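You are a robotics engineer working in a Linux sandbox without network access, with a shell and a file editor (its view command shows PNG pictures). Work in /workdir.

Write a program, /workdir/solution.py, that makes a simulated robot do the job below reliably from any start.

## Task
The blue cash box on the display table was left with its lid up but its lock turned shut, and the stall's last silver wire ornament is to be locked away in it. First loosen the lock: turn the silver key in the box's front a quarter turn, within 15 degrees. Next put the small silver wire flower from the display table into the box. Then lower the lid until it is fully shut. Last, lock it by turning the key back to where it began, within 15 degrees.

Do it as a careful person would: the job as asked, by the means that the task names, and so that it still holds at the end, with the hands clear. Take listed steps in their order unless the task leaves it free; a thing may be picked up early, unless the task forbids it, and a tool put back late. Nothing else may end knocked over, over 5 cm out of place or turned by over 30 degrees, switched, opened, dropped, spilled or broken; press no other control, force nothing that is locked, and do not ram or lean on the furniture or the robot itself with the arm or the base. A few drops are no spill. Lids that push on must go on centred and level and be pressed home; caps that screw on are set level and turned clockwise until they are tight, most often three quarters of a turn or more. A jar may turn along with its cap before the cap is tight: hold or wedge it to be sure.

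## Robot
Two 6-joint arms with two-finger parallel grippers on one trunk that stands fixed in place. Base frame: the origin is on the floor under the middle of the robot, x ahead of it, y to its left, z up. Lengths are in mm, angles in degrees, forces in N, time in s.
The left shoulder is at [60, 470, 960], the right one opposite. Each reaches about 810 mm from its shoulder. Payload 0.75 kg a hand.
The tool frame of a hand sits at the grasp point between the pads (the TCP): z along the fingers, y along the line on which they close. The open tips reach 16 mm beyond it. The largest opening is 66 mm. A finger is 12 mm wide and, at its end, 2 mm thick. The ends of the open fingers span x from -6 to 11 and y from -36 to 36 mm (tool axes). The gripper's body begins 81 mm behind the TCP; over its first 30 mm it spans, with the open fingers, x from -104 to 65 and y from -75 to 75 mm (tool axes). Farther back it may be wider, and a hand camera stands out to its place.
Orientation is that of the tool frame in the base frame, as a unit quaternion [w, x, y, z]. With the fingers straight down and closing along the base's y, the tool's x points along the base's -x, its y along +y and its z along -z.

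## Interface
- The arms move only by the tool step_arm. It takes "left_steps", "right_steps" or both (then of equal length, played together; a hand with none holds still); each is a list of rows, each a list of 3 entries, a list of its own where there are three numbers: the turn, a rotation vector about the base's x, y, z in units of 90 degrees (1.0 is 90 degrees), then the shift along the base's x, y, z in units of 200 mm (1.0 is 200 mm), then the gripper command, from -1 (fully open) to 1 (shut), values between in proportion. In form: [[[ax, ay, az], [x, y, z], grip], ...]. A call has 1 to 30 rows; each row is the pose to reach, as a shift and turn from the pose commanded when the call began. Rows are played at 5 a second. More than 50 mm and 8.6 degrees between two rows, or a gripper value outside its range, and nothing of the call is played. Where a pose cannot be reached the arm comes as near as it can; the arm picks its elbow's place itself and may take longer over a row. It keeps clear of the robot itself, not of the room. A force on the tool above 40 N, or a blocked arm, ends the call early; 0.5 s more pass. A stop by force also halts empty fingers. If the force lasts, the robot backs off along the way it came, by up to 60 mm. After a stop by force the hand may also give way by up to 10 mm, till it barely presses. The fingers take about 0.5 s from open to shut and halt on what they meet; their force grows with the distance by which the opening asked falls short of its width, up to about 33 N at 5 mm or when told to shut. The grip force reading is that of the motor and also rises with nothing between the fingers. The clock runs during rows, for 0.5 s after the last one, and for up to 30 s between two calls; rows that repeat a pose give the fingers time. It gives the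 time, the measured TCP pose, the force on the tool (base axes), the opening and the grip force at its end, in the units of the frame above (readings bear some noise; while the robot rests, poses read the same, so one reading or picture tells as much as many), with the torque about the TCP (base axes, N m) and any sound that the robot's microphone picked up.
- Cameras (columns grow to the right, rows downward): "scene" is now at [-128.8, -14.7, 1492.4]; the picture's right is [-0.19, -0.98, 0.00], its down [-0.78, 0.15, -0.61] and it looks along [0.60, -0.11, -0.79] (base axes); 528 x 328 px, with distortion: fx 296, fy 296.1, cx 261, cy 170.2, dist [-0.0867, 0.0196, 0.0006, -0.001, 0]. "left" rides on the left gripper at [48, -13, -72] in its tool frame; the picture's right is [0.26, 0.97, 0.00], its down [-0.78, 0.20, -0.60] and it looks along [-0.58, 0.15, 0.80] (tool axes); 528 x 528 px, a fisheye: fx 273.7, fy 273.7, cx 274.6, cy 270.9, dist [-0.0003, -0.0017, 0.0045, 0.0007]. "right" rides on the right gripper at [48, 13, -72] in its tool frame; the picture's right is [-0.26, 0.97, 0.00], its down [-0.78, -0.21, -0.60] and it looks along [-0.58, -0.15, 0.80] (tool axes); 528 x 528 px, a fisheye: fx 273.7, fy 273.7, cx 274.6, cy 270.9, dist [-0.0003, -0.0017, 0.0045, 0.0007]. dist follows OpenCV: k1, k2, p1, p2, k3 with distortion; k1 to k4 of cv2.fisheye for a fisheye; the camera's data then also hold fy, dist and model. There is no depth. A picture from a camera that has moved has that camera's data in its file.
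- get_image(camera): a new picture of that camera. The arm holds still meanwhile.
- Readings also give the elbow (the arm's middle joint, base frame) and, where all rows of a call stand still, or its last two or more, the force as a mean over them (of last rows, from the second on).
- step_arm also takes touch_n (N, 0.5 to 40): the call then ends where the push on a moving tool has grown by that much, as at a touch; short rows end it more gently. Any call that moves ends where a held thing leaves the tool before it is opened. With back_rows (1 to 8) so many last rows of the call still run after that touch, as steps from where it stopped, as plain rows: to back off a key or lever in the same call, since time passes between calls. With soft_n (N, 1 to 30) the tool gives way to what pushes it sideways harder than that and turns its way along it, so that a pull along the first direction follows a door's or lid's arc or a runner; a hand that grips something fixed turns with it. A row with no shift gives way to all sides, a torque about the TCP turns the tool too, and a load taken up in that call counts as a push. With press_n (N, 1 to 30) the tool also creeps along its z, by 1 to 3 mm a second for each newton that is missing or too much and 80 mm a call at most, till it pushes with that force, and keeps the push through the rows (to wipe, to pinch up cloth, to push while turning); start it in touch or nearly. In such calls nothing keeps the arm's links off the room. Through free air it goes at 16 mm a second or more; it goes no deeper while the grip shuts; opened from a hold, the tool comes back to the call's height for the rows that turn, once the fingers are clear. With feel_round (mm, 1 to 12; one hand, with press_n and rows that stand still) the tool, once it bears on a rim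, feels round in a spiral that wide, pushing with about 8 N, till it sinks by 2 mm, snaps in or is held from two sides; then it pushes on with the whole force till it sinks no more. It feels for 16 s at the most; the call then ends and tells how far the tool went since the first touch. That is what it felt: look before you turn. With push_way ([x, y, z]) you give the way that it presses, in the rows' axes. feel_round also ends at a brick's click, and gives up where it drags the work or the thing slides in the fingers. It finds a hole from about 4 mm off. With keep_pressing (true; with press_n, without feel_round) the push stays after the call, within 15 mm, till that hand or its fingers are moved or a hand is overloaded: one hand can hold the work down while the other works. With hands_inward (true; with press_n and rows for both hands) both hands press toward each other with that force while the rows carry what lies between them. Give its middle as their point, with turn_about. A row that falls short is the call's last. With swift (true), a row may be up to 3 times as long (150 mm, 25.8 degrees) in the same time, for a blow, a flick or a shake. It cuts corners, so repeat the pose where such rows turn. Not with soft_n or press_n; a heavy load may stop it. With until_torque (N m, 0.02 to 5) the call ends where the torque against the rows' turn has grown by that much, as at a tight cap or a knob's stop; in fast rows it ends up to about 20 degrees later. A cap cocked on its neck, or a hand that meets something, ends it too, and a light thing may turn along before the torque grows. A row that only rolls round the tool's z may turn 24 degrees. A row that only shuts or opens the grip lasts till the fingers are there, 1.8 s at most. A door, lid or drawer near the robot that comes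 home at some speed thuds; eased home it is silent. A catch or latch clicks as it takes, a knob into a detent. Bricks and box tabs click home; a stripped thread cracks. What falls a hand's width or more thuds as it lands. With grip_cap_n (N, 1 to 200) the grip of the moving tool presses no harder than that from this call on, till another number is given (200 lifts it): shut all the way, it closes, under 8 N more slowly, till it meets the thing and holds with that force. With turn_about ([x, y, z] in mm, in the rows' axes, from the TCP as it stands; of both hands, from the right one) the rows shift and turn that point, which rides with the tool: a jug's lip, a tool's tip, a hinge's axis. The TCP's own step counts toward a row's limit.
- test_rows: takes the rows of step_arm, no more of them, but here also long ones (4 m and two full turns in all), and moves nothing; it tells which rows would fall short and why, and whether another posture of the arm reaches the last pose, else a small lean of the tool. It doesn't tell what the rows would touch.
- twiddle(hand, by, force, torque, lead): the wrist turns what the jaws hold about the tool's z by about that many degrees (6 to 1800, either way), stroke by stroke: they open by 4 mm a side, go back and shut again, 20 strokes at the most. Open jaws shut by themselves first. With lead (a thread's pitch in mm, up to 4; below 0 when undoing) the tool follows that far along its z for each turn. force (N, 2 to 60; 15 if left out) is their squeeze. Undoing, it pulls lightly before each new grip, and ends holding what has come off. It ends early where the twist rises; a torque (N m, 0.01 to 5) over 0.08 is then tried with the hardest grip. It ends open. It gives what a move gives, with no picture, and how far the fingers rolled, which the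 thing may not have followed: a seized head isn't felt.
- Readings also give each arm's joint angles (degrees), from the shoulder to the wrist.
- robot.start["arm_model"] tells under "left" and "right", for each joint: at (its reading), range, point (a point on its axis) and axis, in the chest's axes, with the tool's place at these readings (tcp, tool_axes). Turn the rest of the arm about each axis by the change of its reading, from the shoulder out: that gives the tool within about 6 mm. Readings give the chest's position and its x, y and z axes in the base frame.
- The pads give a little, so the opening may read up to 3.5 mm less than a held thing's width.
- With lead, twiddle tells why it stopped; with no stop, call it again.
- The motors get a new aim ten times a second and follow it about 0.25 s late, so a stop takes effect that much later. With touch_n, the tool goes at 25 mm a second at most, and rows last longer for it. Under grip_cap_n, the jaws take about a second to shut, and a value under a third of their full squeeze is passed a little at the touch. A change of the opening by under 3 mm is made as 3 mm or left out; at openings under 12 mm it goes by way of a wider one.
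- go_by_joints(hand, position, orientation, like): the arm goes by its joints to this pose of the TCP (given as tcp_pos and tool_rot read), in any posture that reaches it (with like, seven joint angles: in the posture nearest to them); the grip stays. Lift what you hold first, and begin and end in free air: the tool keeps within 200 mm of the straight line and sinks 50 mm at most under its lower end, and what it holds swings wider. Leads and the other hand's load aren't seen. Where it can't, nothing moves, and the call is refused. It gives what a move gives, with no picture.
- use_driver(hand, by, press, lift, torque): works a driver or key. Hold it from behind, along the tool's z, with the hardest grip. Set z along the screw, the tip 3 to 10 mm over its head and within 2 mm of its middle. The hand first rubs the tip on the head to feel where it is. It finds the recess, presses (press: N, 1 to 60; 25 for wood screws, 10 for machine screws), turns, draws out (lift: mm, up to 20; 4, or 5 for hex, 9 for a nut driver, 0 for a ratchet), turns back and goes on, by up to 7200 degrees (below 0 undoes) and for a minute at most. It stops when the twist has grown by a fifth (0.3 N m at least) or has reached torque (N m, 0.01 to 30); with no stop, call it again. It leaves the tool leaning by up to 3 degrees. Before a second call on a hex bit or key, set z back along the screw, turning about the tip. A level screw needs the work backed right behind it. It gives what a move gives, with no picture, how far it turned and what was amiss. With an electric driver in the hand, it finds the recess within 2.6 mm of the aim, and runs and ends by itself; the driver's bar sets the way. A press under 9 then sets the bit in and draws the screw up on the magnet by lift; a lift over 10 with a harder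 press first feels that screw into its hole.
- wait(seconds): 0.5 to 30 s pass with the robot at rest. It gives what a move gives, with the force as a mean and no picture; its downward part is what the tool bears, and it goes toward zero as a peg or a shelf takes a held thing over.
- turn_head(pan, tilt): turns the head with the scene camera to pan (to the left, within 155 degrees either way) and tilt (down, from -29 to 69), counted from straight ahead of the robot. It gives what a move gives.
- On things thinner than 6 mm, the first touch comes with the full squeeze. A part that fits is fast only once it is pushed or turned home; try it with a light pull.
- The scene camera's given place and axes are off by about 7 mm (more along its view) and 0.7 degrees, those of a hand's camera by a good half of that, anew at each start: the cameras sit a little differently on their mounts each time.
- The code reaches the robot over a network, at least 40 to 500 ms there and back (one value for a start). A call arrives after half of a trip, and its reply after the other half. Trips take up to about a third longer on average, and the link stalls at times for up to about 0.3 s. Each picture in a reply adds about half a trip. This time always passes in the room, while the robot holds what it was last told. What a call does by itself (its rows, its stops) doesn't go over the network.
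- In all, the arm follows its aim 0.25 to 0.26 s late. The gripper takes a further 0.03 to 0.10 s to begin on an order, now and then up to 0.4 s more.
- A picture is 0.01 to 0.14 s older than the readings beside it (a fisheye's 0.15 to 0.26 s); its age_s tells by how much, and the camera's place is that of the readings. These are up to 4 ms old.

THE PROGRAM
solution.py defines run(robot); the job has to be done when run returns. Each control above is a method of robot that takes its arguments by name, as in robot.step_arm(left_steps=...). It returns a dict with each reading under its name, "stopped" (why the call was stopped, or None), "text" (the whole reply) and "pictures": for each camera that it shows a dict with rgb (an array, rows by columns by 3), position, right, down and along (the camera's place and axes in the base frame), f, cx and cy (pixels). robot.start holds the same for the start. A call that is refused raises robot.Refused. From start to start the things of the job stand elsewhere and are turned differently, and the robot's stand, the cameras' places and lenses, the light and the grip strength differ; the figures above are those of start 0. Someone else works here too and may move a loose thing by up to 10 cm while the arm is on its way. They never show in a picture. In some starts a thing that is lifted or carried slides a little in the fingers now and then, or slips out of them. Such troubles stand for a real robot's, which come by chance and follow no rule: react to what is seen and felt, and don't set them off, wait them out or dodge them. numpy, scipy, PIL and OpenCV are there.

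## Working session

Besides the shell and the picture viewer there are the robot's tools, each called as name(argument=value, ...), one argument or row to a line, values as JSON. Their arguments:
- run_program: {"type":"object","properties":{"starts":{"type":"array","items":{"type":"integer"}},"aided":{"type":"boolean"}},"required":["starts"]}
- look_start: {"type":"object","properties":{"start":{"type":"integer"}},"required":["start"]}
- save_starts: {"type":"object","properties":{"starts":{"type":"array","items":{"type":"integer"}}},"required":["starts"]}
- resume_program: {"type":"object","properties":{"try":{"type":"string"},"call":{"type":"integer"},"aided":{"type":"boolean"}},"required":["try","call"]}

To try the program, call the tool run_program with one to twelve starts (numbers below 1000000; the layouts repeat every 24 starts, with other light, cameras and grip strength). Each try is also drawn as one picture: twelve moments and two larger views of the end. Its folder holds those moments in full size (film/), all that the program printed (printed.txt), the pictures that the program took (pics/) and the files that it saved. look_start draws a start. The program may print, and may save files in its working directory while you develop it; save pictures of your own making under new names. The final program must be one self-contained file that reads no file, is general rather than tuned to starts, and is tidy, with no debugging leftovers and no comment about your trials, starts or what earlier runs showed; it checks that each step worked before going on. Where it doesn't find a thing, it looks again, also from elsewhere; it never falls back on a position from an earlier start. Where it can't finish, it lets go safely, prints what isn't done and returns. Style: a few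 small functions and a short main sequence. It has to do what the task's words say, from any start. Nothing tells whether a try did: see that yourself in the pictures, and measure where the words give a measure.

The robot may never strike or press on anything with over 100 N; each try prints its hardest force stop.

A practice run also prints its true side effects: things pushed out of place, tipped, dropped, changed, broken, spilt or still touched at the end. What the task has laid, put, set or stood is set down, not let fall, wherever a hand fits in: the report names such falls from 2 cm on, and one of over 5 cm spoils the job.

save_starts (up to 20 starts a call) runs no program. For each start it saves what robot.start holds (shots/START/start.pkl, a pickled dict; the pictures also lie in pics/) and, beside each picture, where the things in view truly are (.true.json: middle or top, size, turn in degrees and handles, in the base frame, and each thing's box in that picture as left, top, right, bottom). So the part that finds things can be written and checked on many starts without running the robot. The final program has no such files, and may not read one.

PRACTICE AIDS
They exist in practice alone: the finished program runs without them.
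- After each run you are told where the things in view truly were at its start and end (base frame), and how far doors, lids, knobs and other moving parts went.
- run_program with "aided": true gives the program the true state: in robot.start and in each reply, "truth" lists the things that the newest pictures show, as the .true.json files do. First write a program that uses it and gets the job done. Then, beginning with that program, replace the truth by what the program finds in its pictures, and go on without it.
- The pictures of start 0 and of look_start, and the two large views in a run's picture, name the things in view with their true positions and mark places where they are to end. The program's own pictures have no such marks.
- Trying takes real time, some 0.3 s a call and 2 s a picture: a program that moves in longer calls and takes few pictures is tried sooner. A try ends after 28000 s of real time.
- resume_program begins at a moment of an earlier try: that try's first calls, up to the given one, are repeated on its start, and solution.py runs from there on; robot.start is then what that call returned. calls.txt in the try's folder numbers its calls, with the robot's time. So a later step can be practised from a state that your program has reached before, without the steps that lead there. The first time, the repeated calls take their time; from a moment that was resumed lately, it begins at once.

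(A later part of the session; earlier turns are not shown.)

View /workdir/view/a.png

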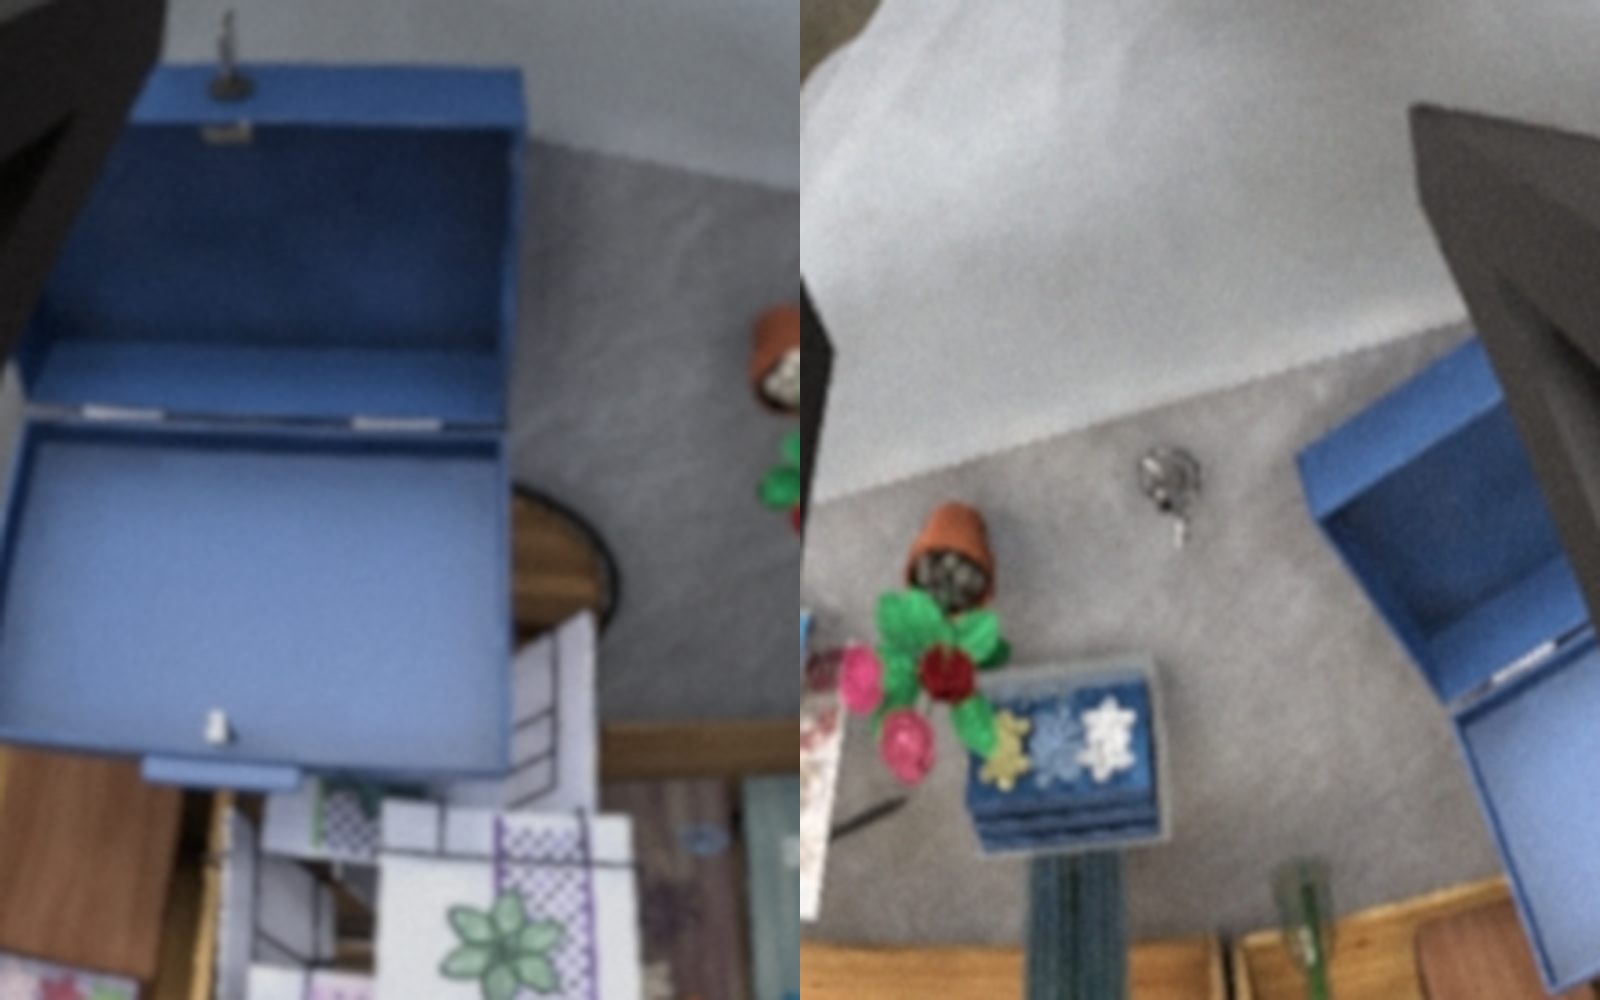

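```bash
cd /workdir; cat > kin.py <<'E'
import numpy as np, pickle, json
from scipy.spatial.transform import Rotation as Rot
from scipy.optimize import least_squares
def load(s): return pickle.load(open(f'/workdir/shots/{s}/start.pkl','rb'))
def truth(s):
    T={}
    for c in ['scene','left','right']:
        for t in json.load(open(f'/workdir/shots/{s}/pics/000_{c}.true.json'))['things']:
            T.setdefault(t['name'],t)
    return T
class Arm:
    def __init__(s,start,hand):
        m=start['arm_model'][hand]
        s.at=np.array(m['at']);s.rng=np.array(m['range']);s.pt=np.array(m['point']);s.ax=np.array(m['axis'])
        s.tcp=np.array(m['tcp']);s.R=np.array(m['tool_axes']).T
        s.c=np.array(start['chest position'])
    def fk(s,q,pts=False):
        R=np.eye(3);t=np.zeros(3);P=[]
        for i in range(7):
            P.append(R@s.pt[i]+t+s.c)
            if i==2: continue
            Ri=Rot.from_rotvec(s.ax[i]/np.linalg.norm(s.ax[i])*np.radians(q[i]-s.at[i])).as_matrix()
            t=t+R@(s.pt[i]-Ri@s.pt[i]);R=R@Ri
        if pts: return P
        return R@s.tcp+t+s.c,R@s.R
    def ik(s,p,R,q0=None):
        idx=[0,1,3,4,5,6]
        q0=s.at.copy() if q0 is None else np.array(q0,float)
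        def f(x):
            q=np.zeros(7);q[idx]=x
            a,B=s.fk(q)
            return np.r_[a-p,200*Rot.from_matrix(B@R.T).as_rotvec()]
        r=least_squares(f,np.clip(q0[idx],s.rng[idx,0]+.1,s.rng[idx,1]-.1),bounds=(s.rng[idx,0],s.rng[idx,1]))
        q=np.zeros(7);q[idx]=r.x
        return q,np.linalg.norm(r.fun)
def frame(z,x):
    z=np.array(z,float);z/=np.linalg.norm(z);x=np.array(x,float);x=x-z*(x@z);x/=np.linalg.norm(x)
    return np.c_[x,np.cross(z,x),z]
E
cat > t1.py <<'E'
from kin import *
np.set_printoptions(precision=0,suppress=True,linewidth=200)
for s in [0,1,2,4,5,12,16,19,20,23]:
    d=load(s);T=truth(s);b=T['cash box'];a=np.radians(b['yaw']+90);n=np.array([np.cos(a),np.sin(a),0])
    k=np.array(b['centre'])-n*108;k[2]=770
    print(s,k, [t['axis'] for t in T.values() if 'key' in t['name']])
    for h in ['left','right']:
        A=Arm(d,h)
        for up in [1,-1]:
            R=frame(n,[0,0,up]);R2=Rot.from_rotvec(-n*np.pi/2).as_matrix()@R
            sols=[]
            for q4,q5,q6 in [(0,60,0),(90,-60,-90),(-90,-60,90),(90,60,90),(-90,60,-90),(90,-60,90),(-90,-60,-90),(90,60,-90),(-90,60,90)]:
                q,e=A.ik(k,R,[60,-20,0,90,q4,q5,q6])
                if e<2 and not any(np.abs(q-x).max()<2 for x in sols): sols.append(q)
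            for q in sols:
                q2,e2=A.ik(k,R2,q);q3,e3=A.ik(k-n*60,R,q)
                print('   ',h,up,q,'->',q2[6].round(),round(e2),'back',round(e3),q3[3].round())
E
python3 t1.py
```

```text
0 [497.   4. 770.] [[-0.86, -0.5, 0.0]]
    right 1 [  55.   67.    0.   81. -151.   61.  -15.] -> -105.0 0 back 0 96.0
    right 1 [ 55.  67.   0.  81.  29. -61. 165.] -> 75.0 0 back 0 96.0
    right -1 [ 55.  67.   0.  81.  29. -61. -15.] -> -105.0 0 back 0 96.0
    right -1 [  55.   67.    0.   81. -151.   61.  165.] -> 75.0 0 back 0 96.0
1 [463. 105. 770.] [[-0.99, -0.17, 0.0]]
    left 1 [  63.   66.    0.   84. -105.   81.  -29.] -> 61.0 0 back 0 88.0
    left 1 [ 63.  66.   0.  84.  75. -81. 151.] -> 175.0 148 back 0 88.0
    left -1 [  63.   66.    0.   84. -105.   81.  151.] -> 175.0 148 back 0 88.0
    left -1 [ 63.  66.   0.  84.  75. -81. -29.] -> 61.0 0 back 0 88.0
2 [485.  58. 770.] [[-0.94, -0.34, 0.0]]
4 [476.  55. 770.] [[-0.98, -0.18, 0.0]]
5 [485. 108. 770.] [[-0.94, -0.34, 0.0]]
12 [503.  50. 770.] []
16 [462. 125. 770.] []
    left 1 [  62.   65.    0.   87. -104.   82.  -27.] -> 63.0 0 back 0 91.0
    left 1 [ 62.  65.   0.  87.  76. -82. 153.] -> 175.0 153 back 0 91.0
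    left -1 [  62.   65.    0.   87. -104.   82.  153.] -> 175.0 153 back 0 91.0
    left -1 [ 62.  65.   0.  87.  76. -82. -27.] -> 63.0 0 back 0 91.0
19 [483. 111. 770.] [[-0.91, -0.41, 0.0]]
20 [492.  74. 770.] [[-0.87, -0.5, 0.0]]
23 [550.  38. 770.] [[-0.84, -0.55, 0.0]]
```

```bash
cd /workdir; cat > t2.py <<'E'
from kin import *
np.set_printoptions(precision=0,suppress=True,linewidth=200)
seen=[]
for s in range(24):
    d=load(s);T=truth(s);b=T['cash box'];a=np.radians(b['yaw']+90);n=np.array([np.cos(a),np.sin(a),0])
    if b['centre'] in seen: continue
    seen.append(b['centre'])
    k=np.array(b['centre'])-n*108;k[2]=770
    out=[]
    for h in ['left','right']:
        A=Arm(d,h);A.rng[1,1]=100
        o=[]
        for tilt in [0,10,20,30,45]:
            t=np.radians(tilt)
            z=n*np.cos(t)-np.array([0,0,np.sin(t)])
            R=frame(z,[0,0,1])
            q,e=A.ik(k,R,[60,50,0,90,75 if h=='left' else 40,-70,100])
            o.append(f'{q[1]:3.0f}/{q[3]:3.0f}/{e:2.0f}')
        out.append(h[0]+' '+' '.join(o))
    print(f'{s:2d}',k,b['yaw'],' | '.join(out))
E
python3 t2.py
```

```text
 0 [497.   4. 770.] -60.0 l  96/ 11/33  93/ 11/27  90/ 11/21  87/ 11/17  83/ 11/13 | r  67/ 81/ 0  61/ 84/ 0  57/ 85/ 0  54/ 83/ 0  53/ 75/ 0
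 1 [463. 105. 770.] -80.0 l  66/ 84/ 0  60/ 88/ 0  55/ 90/ 0  51/ 90/ 0  46/ 89/ 0 | r  97/ 11/ 2  86/ 26/ 0  81/ 31/ 0  79/ 28/ 0  83/ 11/ 5
 2 [485.  58. 770.] -70.0 l  78/ 52/ 0  72/ 57/ 0  67/ 61/ 0  63/ 62/ 0  59/ 62/ 0 | r  75/ 60/ 0  69/ 64/ 0  65/ 65/ 0  63/ 63/ 0  62/ 54/ 0
 3 [483.  16. 770.] -66.0 l  97/ 11/ 8  94/ 11/ 1  82/ 28/ 0  76/ 33/ 0  71/ 36/ 0 | r  68/ 77/ 0  63/ 81/ 0  58/ 81/ 0  55/ 80/ 0  54/ 72/ 0
 4 [476.  55. 770.] -80.0 l  72/ 67/ 0  66/ 71/ 0  61/ 74/ 0  58/ 75/ 0  54/ 73/ 0 | r  79/ 51/ 0  73/ 56/ 0  69/ 57/ 0  66/ 56/ 0  65/ 49/ 0
 5 [485. 108. 770.] -70.0 l  71/ 70/ 0  65/ 75/ 0  60/ 77/ 0  56/ 79/ 0  51/ 78/ 0 | r  86/ 35/ 0  79/ 41/ 0  75/ 43/ 0  74/ 39/ 0  83/ 11/ 1
 6 [474.  59. 770.] -75.0 l  74/ 62/ 0  68/ 67/ 0  63/ 70/ 0  59/ 71/ 0  55/ 70/ 0 | r  76/ 57/ 0  71/ 61/ 0  66/ 62/ 0  64/ 60/ 0  63/ 52/ 0
 9 [490.  70. 770.] -72.0 l  75/ 59/ 0  70/ 63/ 0  65/ 66/ 0  61/ 68/ 0  56/ 67/ 0 | r  78/ 52/ 0  72/ 57/ 0  68/ 58/ 0  66/ 55/ 0  67/ 45/ 0
12 [503.  50. 770.] -56.0 l  96/ 11/17  93/ 11/10  90/ 11/ 4  84/ 18/ 0  75/ 29/ 0 | r  71/ 70/ 0  66/ 73/ 0  62/ 73/ 0  59/ 71/ 0  59/ 61/ 0
16 [462. 125. 770.] -78.0 l  65/ 87/ 0  59/ 91/ 0  54/ 93/ 0  49/ 94/ 0  45/ 92/ 0 | r  97/ 11/11  93/ 11/ 5  90/ 11/ 3  87/ 11/ 5  84/ 11/15
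19 [483. 111. 770.] -66.0 l  72/ 67/ 0  66/ 71/ 0  61/ 74/ 0  57/ 76/ 0  52/ 76/ 0 | r  83/ 40/ 0  77/ 46/ 0  73/ 47/ 0  72/ 43/ 0  78/ 23/ 0
20 [492.  74. 770.] -60.0 l  85/ 37/ 0  78/ 44/ 0  72/ 49/ 0  67/ 53/ 0  62/ 55/ 0 | r  74/ 62/ 0  69/ 65/ 0  65/ 66/ 0  63/ 63/ 0  63/ 52/ 0
21 [469.  83. 770.] -76.0 l  70/ 72/ 0  64/ 76/ 0  59/ 79/ 0  55/ 80/ 0  51/ 79/ 0 | r  81/ 44/ 0  75/ 50/ 0  71/ 51/ 0  69/ 50/ 0  70/ 39/ 0
23 [550.  38. 770.] -57.0 l  96/ 11/37  93/ 11/30  90/ 11/25  87/ 11/21  83/ 11/19 | r  74/ 62/ 0  69/ 65/ 0  65/ 66/ 0  63/ 62/ 0  64/ 50/ 0
```

```bash
cd /workdir; mkdir -p dev; cat > dev/lib0.py <<'E'
import numpy as np, pickle, json
from scipy.spatial.transform import Rotation as Rot
from scipy.optimize import least_squares
np.set_printoptions(precision=1,suppress=True,linewidth=200)
UP=np.array([0,0,1.])
def frame(z,x):
    z=np.array(z,float);z/=np.linalg.norm(z);x=np.array(x,float);x=x-z*(x@z);x/=np.linalg.norm(x)
    return np.c_[x,np.cross(z,x),z]
def rot(axis,deg): return Rot.from_rotvec(np.array(axis,float)/np.linalg.norm(axis)*np.radians(deg)).as_matrix()
def quat(R):
    x,y,z,w=Rot.from_matrix(R).as_quat();return [float(w),float(x),float(y),float(z)]
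class Bot:
    def __init__(s,robot):
        s.r=robot;s.last=robot.start;s.grip={'left':-1,'right':-1};s.n=0;s.log=[]
    def pose(s,h):
        w,x,y,z=s.last[h+'_tool_rot']
        return np.array(s.last[h+'_tcp_pos']),Rot.from_quat([x,y,z,w]).as_matrix()
    def call(s,name,**k):
        r=getattr(s.r,name)(**k)
        s.last={**s.last,**r}
        return r
    def rep(s,h,tag=''):
        L=s.last
        print(tag,'t',L['time'],h,L[h+'_tcp_pos'],'F',L[h+'_force'],'M',L[h+'_moment'],'w',L[h+'_gripper_width'],L[h+'_grasp_force'],'q',L[h+'_joint angles'],'stop',L['stopped'])
    def move(s,h,p=None,R=None,grip=None,mm=40,deg=8,hold=0,**k):
        p0,R0=s.pose(h)
        dp=np.zeros(3) if p is None else np.array(p)-p0
        dr=np.zeros(3) if R is None else Rot.from_matrix(R@R0.T).as_rotvec(degrees=True)
        if grip is not None: s.grip[h]=grip
        n=int(max(1,np.ceil(np.linalg.norm(dp)/mm),np.ceil(np.linalg.norm(dr)/deg)))
        rows=[[list(dr*i/n/90),list(dp*i/n/200),s.grip[h]] for i in range(1,n+1)]
        rows+=[rows[-1]]*hold
        r=s.call('step_arm',**{h+'_steps':rows},**k)
        if p is not None:
            p1,R1=s.pose(h)
            print('   move',h,'err',p1-p,'rot',Rot.from_matrix(R1@(R0 if R is None else R).T).as_rotvec(degrees=True),'stop',r['stopped'],'pics',list(r.get('pictures',{})))
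        return r
    def pic(s,c,tag):
        r=s.r.get_image(camera=c)
        d={k:v for k,v in s.last.items() if k not in('pictures',)}
        d.update({k:v for k,v in r.items() if k!='pictures'});d['pic']=r['pictures'][c];d['cam']=c
        pickle.dump(d,open(f'p{s.n:02d}_{tag}_{c}.pkl','wb'));s.n+=1
        return r['pictures'][c]
def things(robot): return {t['name']:t for t in robot.start['truth']}
E
cat > dev/e1.py <<'E'
def run(robot):
    B=Bot(robot)
    print(robot.start['truth'])
    T=things(robot)
    b=T['cash box'];a=np.radians(b['yaw']+90);n=np.array([np.cos(a),np.sin(a),0]);lf=np.cross(UP,n)
    k=np.array(b['centre'])-n*108;k[2]=770
    f=np.array(T['wire flower']['centre'])
    r=B.move('right',[300,-300,1050]);print(r['text']);print(r.keys())
    r=B.move('left',[300,350,1050]);B.rep('left')
    r=B.call('turn_head',pan=0,tilt=48);print(r['text'])
    print(robot.get_image(camera='scene')['text'])
    B.pic('scene','a')
    for d,t in [(120,40),(80,25),(45,20)]:
        z=n*np.cos(np.radians(t))-UP*np.sin(np.radians(t))
        R=frame(z,UP)
        if d==120:
            r=B.call('go_by_joints',hand='left',position=list(k-z*d),orientation=quat(R),like=[63,50,0,84,-105,81,-29]);print(r['text'])
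        B.move('left',k-z*d,R);B.move('left',k-z*d,R);B.rep('left')
        B.pic('left','key')
    B.pic('scene','key')
    # flower
    for h,dx in [(150,-60),(80,-30),(45,-20)]:
        R=frame([0.3,0.1,-1],[-1,0,0])
        B.move('right',f+[dx,0,h],R);B.move('right',f+[dx,0,h],R);B.rep('right')
        B.pic('right','flower')
    B.move('right',f+[-100,0,150],R)
    R=frame([0,1,-0.5],[0,0,1])
    r=B.call('go_by_joints',hand='right',position=[440,-120,860],orientation=quat(R));print(r['text'])
    B.pic('right','side')
    B.pic('scene','side')
E
cat dev/lib0.py dev/e1.py > solution.py
```

```text
(no output)
```

run_program(
  starts=[2],
  aided=true,
)

```text
start 2: the program ran to its end; ended at 29 s after 29 calls; force stops 0; side effects: none; picture: runs/004_start2/film.png
truly, at the start (base frame, mm): cash box key middle [502.0, 67.0, 774.0], turned to 0.0 degrees (shut 0.0, open 90.0); wire flower middle [587.0, -133.0, 762.0], turned 22.0 degrees; cash box middle [586.0, 95.0, 768.0], turned -70.0 degrees; cash box lid middle [707.0, 139.0, 874.0], turned to 105.0 degrees (shut 0.0, open 105.0); potted pink roses middle [538.0, -250.0, 814.0], turned -90.0 degrees
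truly, at the end (base frame, mm): cash box key middle [502.0, 67.0, 774.0], turned to 0.0 degrees (shut 0.0, open 90.0); wire flower middle [587.0, -133.0, 762.0], turned 22.0 degrees; cash box middle [586.0, 95.0, 768.0], turned -70.0 degrees; cash box lid middle [707.0, 139.0, 874.0], turned to 105.0 degrees (shut 0.0, open 105.0); potted pink roses middle [538.0, -250.0, 814.0], turned -90.0 degrees; blue card pack middle [657.0, -220.0, 787.0], turned -98.0 degrees; blue card pack middle [675.0, -222.0, 787.0], turned -98.0 degrees; right acrylic card tray middle [675.0, -222.0, 785.0], turned -98.0 degrees; blue card pack middle [692.0, -225.0, 787.0], turned -98.0 degrees; contact card bundle middle [562.0, -389.0, 773.0], turned -104.0 degrees; business card stand middle [562.0, -389.0, 760.0], turned -104.0 degrees; picture sign middle [614.0, -402.0, 826.0], turned -104.0 degrees; ribbed blue vase middle [800.0, -256.0, 863.0], turned -90.0 degrees; potted scarlet roses middle [585.0, 409.0, 813.0], turned -90.0 degrees; black loop flower middle [564.0, -513.0, 836.0], turned -89.0 degrees; teal flower card middle [799.0, 231.0, 867.0], turned -90.0 degrees
truly, parts that move: cash box key turns from 0 (shut) to 90 (open) degrees: 0 at the start, 0 to 0 on the way, 0 at the end; cash box lid turns from 0 (shut) to 105 (open) degrees: 105 at the start, 105 to 105 on the way, 105 at the end
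 [ 0.1 -0.2 -0.2] stop None pics []
   move left err [ 0.3 -1.9 -1.2] rot [ 0.  -0.2 -0.3] stop None pics []
 t 10.0 left [398.4, 24.7, 845.9] F [0.3, 0.6, 2.3] M [0.09, 0.11, 0.27] w 66.0 0.0 q [68.7, 49.3, 0.0, 67.9, -54.0, 71.8, -69.4] stop None
   move left err [-0.4  1.6  2. ] rot [-0.1  1.  -0.4] stop None pics []
   move left err [ 0.6  0.1 -0. ] rot [ 0.5 -0.3  0.1] stop None pics []
 t 12.4 left [417.0, 33.4, 803.8] F [-5.3, 17.6, 7.1] M [-0.18, 0.3, -0.19] w 66.0 0.1 q [69.5, 59.5, 0.0, 66.0, -69.8, 75.8, -57.4] stop None
   move left err [-3.1 -0.9  0.8] rot [-0.2 -0.  -0.3] stop None pics []
   move left err [ 0.2  0.  -0.9] rot [-0.  -0.3 -0.2] stop None pics []
 t 14.5 left [445.0, 43.6, 784.5] F [-7.6, 16.6, 7.7] M [0.05, 0.1, 0.2] w 66.0 0.0 q [67.0, 64.3, 0.0, 63.8, -76.2, 75.6, -54.2] stop None
   move right err [-6.7 -7.2 -0.8] rot [0.2 0.4 0.2] stop None pics []
   move right err [ 2.3  2.8 -0.4] rot [ 0.3 -0.3  0.3] stop None pics []
 t 18.6 right [529.3, -130.2, 911.6] F [-17.5, -14.6, -2.8] M [0.34, -0.23, 0.05] w 66.0 0.1 q [37.8, 36.8, 0.0, 65.3, -6.5, 61.0, 40.7] stop None
   move right err [-3.8  1.3  0.3] rot [-0.1  0.2 -0.3] stop None pics []
   move right err [ 1.6  1.8 -0.3] rot [ 0.1 -0.4  0.1] stop None pics []
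 t 20.9 right [558.6, -131.2, 841.7] F [-21.2, -13.7, -0.4] M [0.33, -0.2, -0.01] w 66.0 0.1 q [36.0, 46.4, 0.0, 61.3, -6.5, 55.3, 39.5] stop None
   move right err [-1.1 -3.1  0.1] rot [-0.4  0.5  0.1] stop None pics []
   move right err [ 2.7 -0.4 -0.8] rot [-0.1 -0.1  0.1] stop None pics []
 t 23.2 right [569.7, -133.4, 806.2] F [-15.0, -10.2, 3.5] M [-0.21, 0.36, 0.0] w 66.0 0.0 q [35.1, 51.4, 0.0, 58.9, -6.3, 53.1, 38.8] stop None
   move right err [  4.8   2.2 -14.9] rot [-0.4  0.4 -0.1] stop None pics []
time: 27.9
left_tcp_pos: [446.0, 43.3, 784.0]
left_tool_rot: [-0.097, 0.805, 0.141, 0.568]
left_force: [-2.6, 6.1, 4.6]
left_moment: [-0.02, 0.08, 0.06]
left_gripper_width: 66.0
left_grasp_force: 0.1
left_joint angles: [66.9, 64.5, 0.0, 63.5, -76.2, 75.5, -54.2]
left_elbow: [176.0, 197.0, 1035.1]
right_tcp_pos: [438.3, -119.1, 857.5]
right_tool_rot: [-0.372, 0.599, 0.606, 0.369]
right_force: [2.7, 2.1, 5.3]
right_moment: [0.15, 0.02, 0.35]
right_gripper_width: 66.0
right_grasp_force: 0.1
right_joint angles: [24.4, 34.6, 0.0, 104.1, 88.2, 54.7, 47.5]
right_elbow: [259.8, -379.1, 1173.0]
chest position: [0.0, 0.0, 959.9]
chest axes: [[1.0, 0.0, 0.0], [0.0, 1.0, 0.0], [0.0, 0.0, 1.0]]
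head pan, tilt: [0.0, 48.0]
```

```bash
cd /workdir; ls -R runs/004_start2 | head -60; head -c 6000 runs/004_start2/printed.txt; cat runs/004_start2/calls.txt
```

```text
runs/004_start2:
calls.txt
film
film.png
p00_a_scene.pkl
p01_key_left.pkl
p02_key_left.pkl
p03_key_left.pkl
p04_key_scene.pkl
p05_flower_right.pkl
p06_flower_right.pkl
p07_flower_right.pkl
p08_side_right.pkl
p09_side_scene.pkl
pics
printed.txt
solution.py

runs/004_start2/film:
00_0s.png
01_5s.png
02_5s.png
03_5s.png
04_6s.png
05_11s.png
06_15s.png
07_21s.png
08_28s.png
09_28s.png
10_28s.png
11_29s.png

runs/004_start2/pics:
000_left.json
000_left.png
000_right.json
000_right.png
000_scene.json
000_scene.png
005_scene.json
005_scene.png
006_scene.json
006_scene.png
010_left.json
010_left.png
014_left.json
014_left.png
017_left.json
017_left.png
018_scene.json
018_scene.png
021_right.json
021_right.png
025_right.json
025_right.png
028_right.json
028_right.png
032_right.json
032_right.png
033_scene.json
[{'name': 'cash box key', 'centre': [502.0, 67.0, 774.0], 'handles': [[484.0, 58.0, 770.0]], 'moves': 'turns', 'axis': [-0.94, -0.34, 0.0], 'pivot': [506.0, 66.0, 770.0], 'now': 0.0, 'shut_open': [0.0, 90.0]}, {'name': 'wire flower', 'centre': [587.0, -133.0, 762.0], 'size': [51.0, 42.0, 44.0], 'yaw': 22.0, 'tilt': 0, 'foot_top_z': [740.0, 784.0]}, {'name': 'cash box', 'centre': [586.0, 95.0, 768.0], 'size': [250.0, 176.0, 56.0], 'yaw': -70.0, 'tilt': 0, 'foot_top_z': [740.0, 796.0]}, {'name': 'cash box lid', 'centre': [707.0, 139.0, 874.0], 'handles': [[714.0, 142.0, 964.0]], 'moves': 'turns', 'axis': [-0.34, 0.94, 0.0], 'pivot': [666.0, 124.0, 794.0], 'now': 105.0, 'shut_open': [0.0, 105.0]}, {'name': 'potted pink roses', 'centre': [538.0, -250.0, 814.0], 'size': [88.0, 69.0, 148.0], 'yaw': -90.0, 'tilt':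 0, 'foot_top_z': [740.0, 888.0]}]
   move right err [0.4 2.3 2. ] rot [0.1 0.5 0.1] stop None pics []
time: 1.8
left_tcp_pos: [262.4, 124.3, 1073.2]
left_tool_rot: [-0.003, 0.0, 1.0, 0.005]
left_force: [-1.6, 1.8, -1.2]
left_moment: [-0.04, 0.05, -0.02]
left_gripper_width: 66.0
left_grasp_force: 0.2
left_joint angles: [59.7, 8.7, 0.0, 76.5, 0.0, 95.5, 59.6]
left_elbow: [112.8, 380.1, 1248.0]
right_tcp_pos: [300.4, -297.7, 1052.0]
right_tool_rot: [-0.007, -0.002, 1.0, -0.005]
right_force: [9.8, 7.8, 5.8]
right_moment: [-0.35, 0.3, -0.05]
right_gripper_width: 66.0
right_grasp_force: 0.0
right_joint angles: [35.7, -11.3, 0.0, 104.0, 0.0, 88.3, 35.5]
right_elbow: [60.0, -469.8, 1266.0]
right joints allow a turn about the tool's z of: [140.0, -210.0]
chest position: [0.0, 0.0, 959.9]
chest axes: [[1.0, 0.0, 0.0], [0.0, 1.0, 0.0], [0.0, 0.0, 1.0]]
head pan, tilt: [9.3, 47.7]
dict_keys(['stopped', 'text', 'time', 'left_tcp_pos', 'left_tool_rot', 'left_force', 'left_moment', 'left_gripper_width', 'left_grasp_force', 'left_joint angles', 'left_elbow', 'right_tcp_pos', 'right_tool_rot', 'right_force', 'right_moment', 'right_gripper_width', 'right_grasp_force', 'right_joint angles', 'right_elbow', "right joints allow a turn about the tool's z of", 'chest position', 'chest axes', 'head pan, tilt', 'truth', 'pictures'])
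   move left err [ 0.  -2.6  0.7] rot [-0.2  0.8 -0.1] stop None pics []
 t 3.9 left [300.0, 347.4, 1050.7] F [10.0, -5.2, 5.3] M [0.03, 0.39, 0.02] w 66.0 0.1 q [26.9, -16.1, 0.0, 108.8, 0.3, 88.5, 26.7] stop None
time: 5.2
left_tcp_pos: [300.1, 349.4, 1050.5]
left_tool_rot: [-0.01, 0.0, 1.0, 0.003]
left_force: [9.2, -6.9, 4.7]
left_moment: [0.08, 0.33, 0.09]
left_gripper_width: 66.0
left_grasp_force: 0.1
left_joint angles: [26.5, -16.3, 0.0, 109.1, 0.3, 88.4, 26.5]
left_elbow: [36.0, 481.9, 1265.0]
right_tcp_pos: [300.5, -299.5, 1051.5]
right_tool_rot: [-0.008, -0.001, 1.0, -0.005]
right_force: [7.8, 8.3, 3.5]
right_moment: [-0.28, 0.22, 0.02]
right_gripper_width: 66.0
right_grasp_force: 0.0
right_joint angles: [35.4, -11.4, 0.0, 104.2, 0.0, 88.3, 35.2]
right_elbow: [59.0, -471.1, 1266.0]
chest position: [0.0, 0.0, 959.9]
chest axes: [[1.0, 0.0, 0.0], [0.0, 1.0, 0.0], [0.0, 0.0, 1.0]]
head pan, tilt: [0.0, 48.0]
taken
time: 8.1
left_tcp_pos: [396.3, 32.7, 839.6]
left_tool_rot: [-0.083, 0.894, 0.161, 0.41]
left_force: [-6.7, 16.8, 4.7]
left_moment: [0.15, 0.03, 0.33]
left_gripper_width: 66.0
left_grasp_force: 0.1
left_joint angles: [68.4, 49.2, 0.0, 69.0, -53.0, 72.2, -69.0]
left_elbow: [158.2, 223.0, 1110.9]
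right_tcp_pos: [300.3, -299.7, 1051.4]
right_tool_rot: [-0.008, 0.0, 1.0, -0.005]
right_force: [7.4, 6.6, 2.7]
right_moment: [-0.23, 0.2, -0.07]
right_gripper_width: 66.0
right_grasp_force: 0.1
right_joint angles: [35.3, -11.5, 0.0, 104.3, 0.0, 88.3, 35.2]
right_elbow: [59.0, -471.1, 1266.0]
chest position: [0.0, 0.0, 959.9]
chest axes: [[1.0, 0.0, 0.0], [0.0, 1.0, 0.0], [0.0, 0.0, 1.0]]
head pan, tilt: [0.0, 48.0]
   move left err [ 0.2 -1.1 -1.4] rot [ 0.1 -0.2 -0.2] stop None pics []
   move left err [ 0.3 -1.9 -1.2] rot [ 0.  -0.2 -0.3] stop None pics []
 t 10.0 left [398.4, 24.7, 845.9] F [0.3, 0.6, 2.3] M [0.09, 0.11, 0.27] w 66.0 0.0 q [68.7, 49.3, 0.0, 67.9, -54.0, 71.8, -69.4] stop None
   move left err [-0.4  1.6  2. ] rot [-0.1  1.  -0.4] stop None pics []
   move left err [ 0.6  0.1 -0. ] rot [ 0.5 -0.3  0.1] stop None pics []
 t 12.4 left [417.0, 33.4, 803.8] F [-5.3, 17.6, 7.1] M [-0.18, 0.3, -0.19] w 66.0 0.1 q [69.5, 59.5, 0.0, 66.0, -69.8, 75.8, -57.4] stop None
   move left err [-3.1 -0.9  0.8] rot [-0.2 -0.  -0.3] stop None pics []
   move left err [ 0.2  0.  -0.9] rot [-0.  -0.3 -0.2] stop None pics []
 t 14.5 left [445.0, 43.6, 784.5] F [-7.6, 16.6, 7.7] M [0.05, 0.1, 0.2] w 66.0 0.0 q [67.0, 64.3, 0.0, 63.8, -76.2, 75.6, -54.2] stop None
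   move right err [-6.7 -7.2 -0.8] rot [0.2 0.4 0.2] stop None pics []
   move right err [ 2.3  2.8 -0.4] rot [ 0.3 -0.3  0.3] stop None pics []
 t 18.6 right [529.3, -130.2, 911.6] F [-17.5, -14.6, -2.8] M [0.34, -0.23, 0.05] w 66.0 0.1 q [37.8, 36.8, 0.0, 65.3, -6.5, 61.0, 40.7] stop None
   move right err [-3.8  1.3  0.3] rot [-0.1  0.2 -0.3] stop None pics []
   move right err [ 1.6  1.8 -0.3] rot [ 0.1 -0.4  0.1] stop None pics []
 t 20.9 right [558.6, -131.2, 841.7] F [-21.2, -13.7, -0.4] M [0.33, -0.2, -0.01] w 66.0 0.1 q [36.0, 46.4, 0.0, 61.3, -6.5, 55.3, 39.5] stop None
   move right err [-1.1 -3.1  0.1] rot [-0.4  0.5  0.1] stop None pics []
   move right err [ 2.7 -0.4 -0.8] rot [-0.1 -0.1  0.1] stop None pics []
 t 23.2 right [569.7, -133.4, 806.2] F [-15.0, -10.2, 3.5] M [-0.21, 0.36, 0.0] w 66.0 0.0 q [35.1, 51.4, 0.0, 58.9, -6.3, 53.1, 38.8] stop None
   move right err [  4.8   2.2 -14.9] rot [-0.4  0.4 -0.1] stop None pics []
time: 27.9
left_tcp_pos: [446.0, 43.3, 784.0]
left_tool_rot: [-0.097, 0.805, 0.141, 0.568]
left_force: [-2.6, 6.1, 4.6]
left_moment: [-0.02, 0.08, 0.06]
left_gripper_width: 66.0
left_grasp_force: 0.1
left_joint angles: [66.9, 64.5, 0.0, 63.5, -76.2, 75.5, -54.2]
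left_elbow: [176.0, 197.0, 1035.1]
right_tcp_pos: [438.3, -119.1, 857.5]
right_tool_rot: [-0.372, 0.599, 0.606, 0.369]
rig1 1.8 s step_arm
2 3.9 s step_arm
3 5.2 s turn_head
4 5.4 s get_image
5 5.8 s get_image
6 8.1 s go_by_joints
7 9.1 s step_arm
8 10.0 s step_arm
9 10.2 s get_image
10 11.5 s step_arm
11 12.4 s step_arm
12 12.6 s get_image
13 13.6 s step_arm
14 14.5 s step_arm
15 14.8 s get_image
16 15.1 s get_image
17 17.6 s step_arm
18 18.6 s step_arm
19 18.8 s get_image
20 20.0 s step_arm
21 20.9 s step_arm
22 21.1 s get_image
23 22.2 s step_arm
24 23.2 s step_arm
25 23.5 s get_image
26 25.1 s step_arm
27 27.9 s go_by_joints
28 28.1 s get_image
29 28.4 s get_image
```

View /workdir/runs/004_start2/film.png

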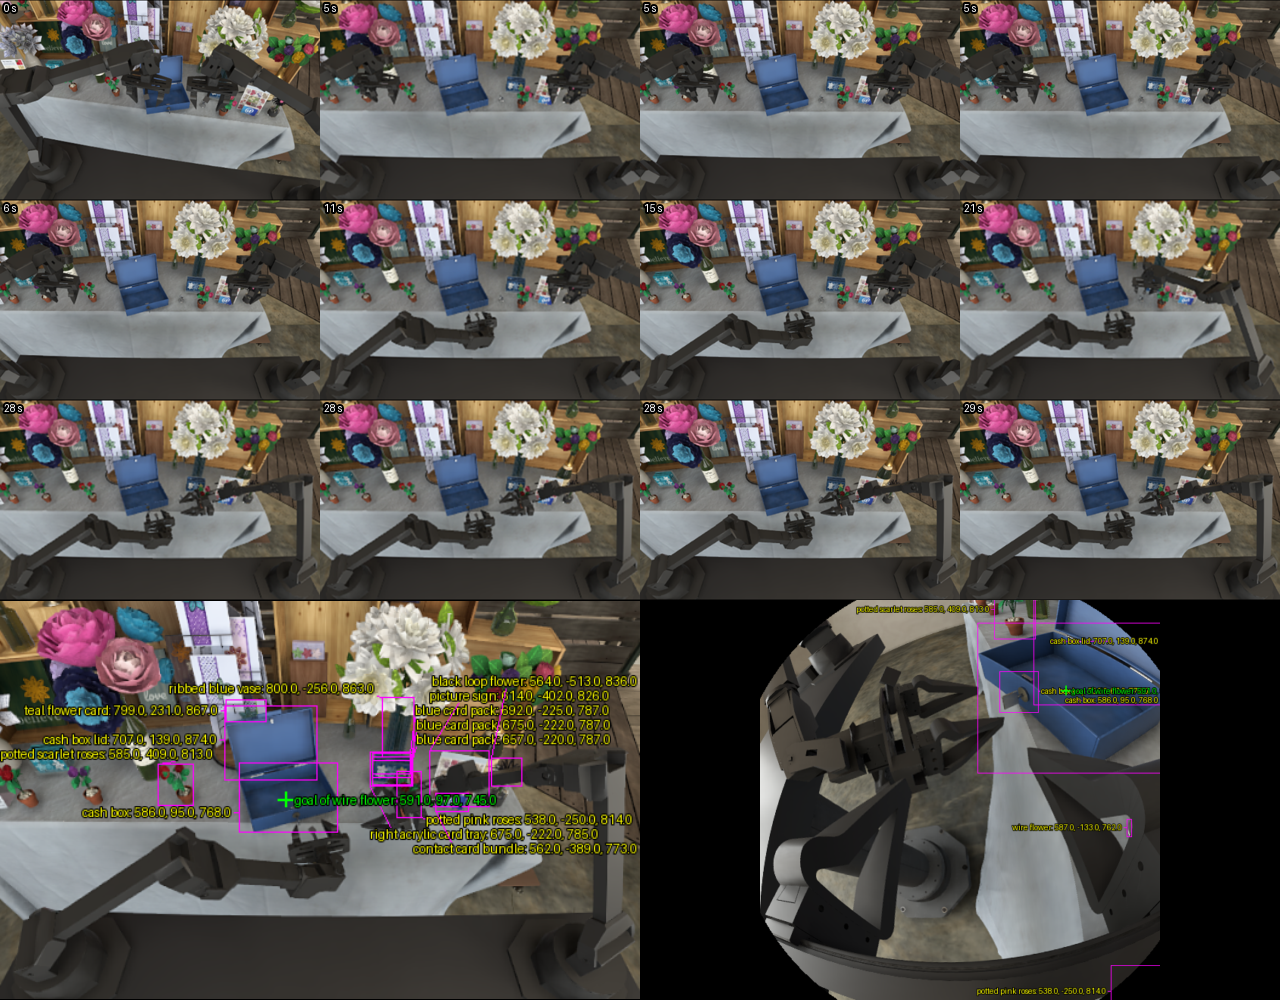

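```bash
cd /workdir; cat > mont.py <<'E'
import sys
from PIL import Image
def mont(files,out,cols=3,scale=1,crop=None):
    ims=[Image.open(f).convert('RGB') if isinstance(f,str) else Image.fromarray(f) for f in files]
    if crop: ims=[i.crop(crop) for i in ims]
    ims=[i.resize((int(i.width*scale),int(i.height*scale)),Image.LANCZOS) for i in ims]
    w=max(i.width for i in ims);h=max(i.height for i in ims)
    cols=min(cols,len(ims))
    W=Image.new('RGB',(w*cols,h*((len(ims)+cols-1)//cols)))
    for k,i in enumerate(ims): W.paste(i,((k%cols)*w,(k//cols)*h))
    W.save(out)
if __name__=='__main__':
    mont(sys.argv[3:],'/workdir/view/a.png',int(sys.argv[1]),float(sys.argv[2]))
E
cd runs/004_start2/pics; python3 /workdir/mont.py 3 1 010_left.png 014_left.png 017_left.png 021_right.png 025_right.png 028_right.png
```

```text
(no output)
```

View /workdir/view/a.png

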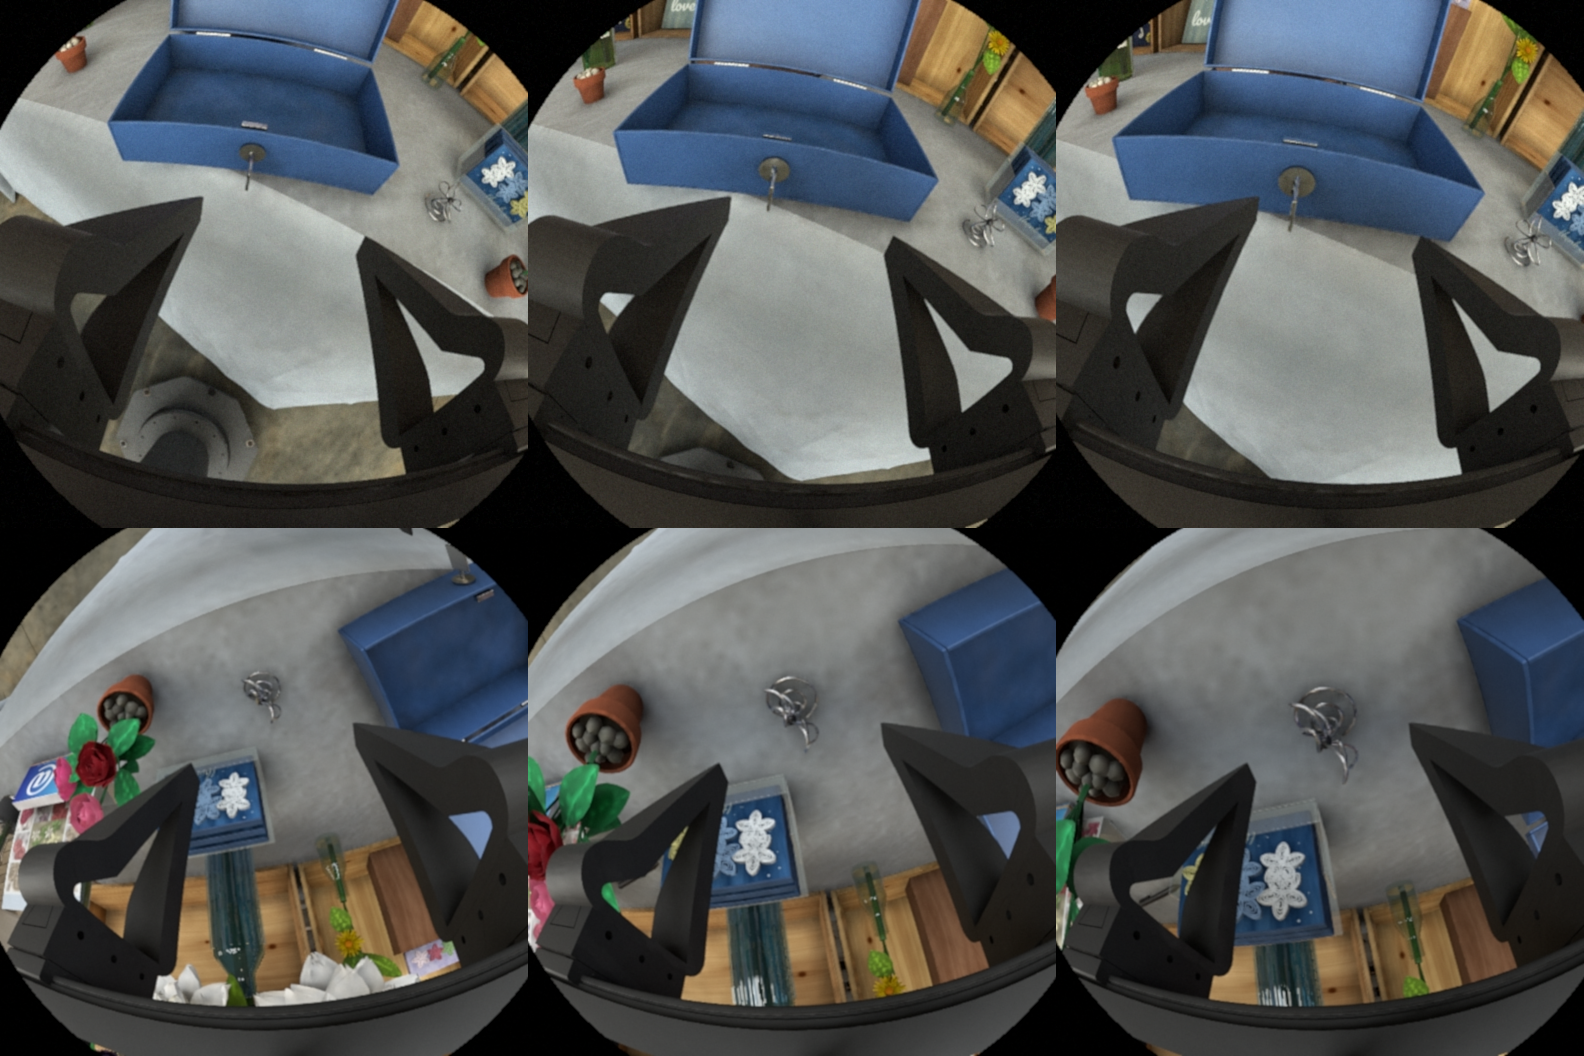

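```bash
cd /workdir; python3 -c "
from mont import *
p='runs/004_start2/pics/'
def c(f,x,y,r): return Image.open(p+f).crop((x-r,y-r,x+r,y+r)).resize((500,500),Image.LANCZOS)
import numpy as np
ims=[c('017_left.png',470,240,40),c('014_left.png',455,225,40),c('028_right.png',268,205,60),c('017_left.png',240,180,60),c('032_right.png',350,115,60),Image.open(p+'032_right.png').resize((500,500))]
mont([np.array(i) for i in ims],'view/a.png')
"
```

```text
(no output)
```

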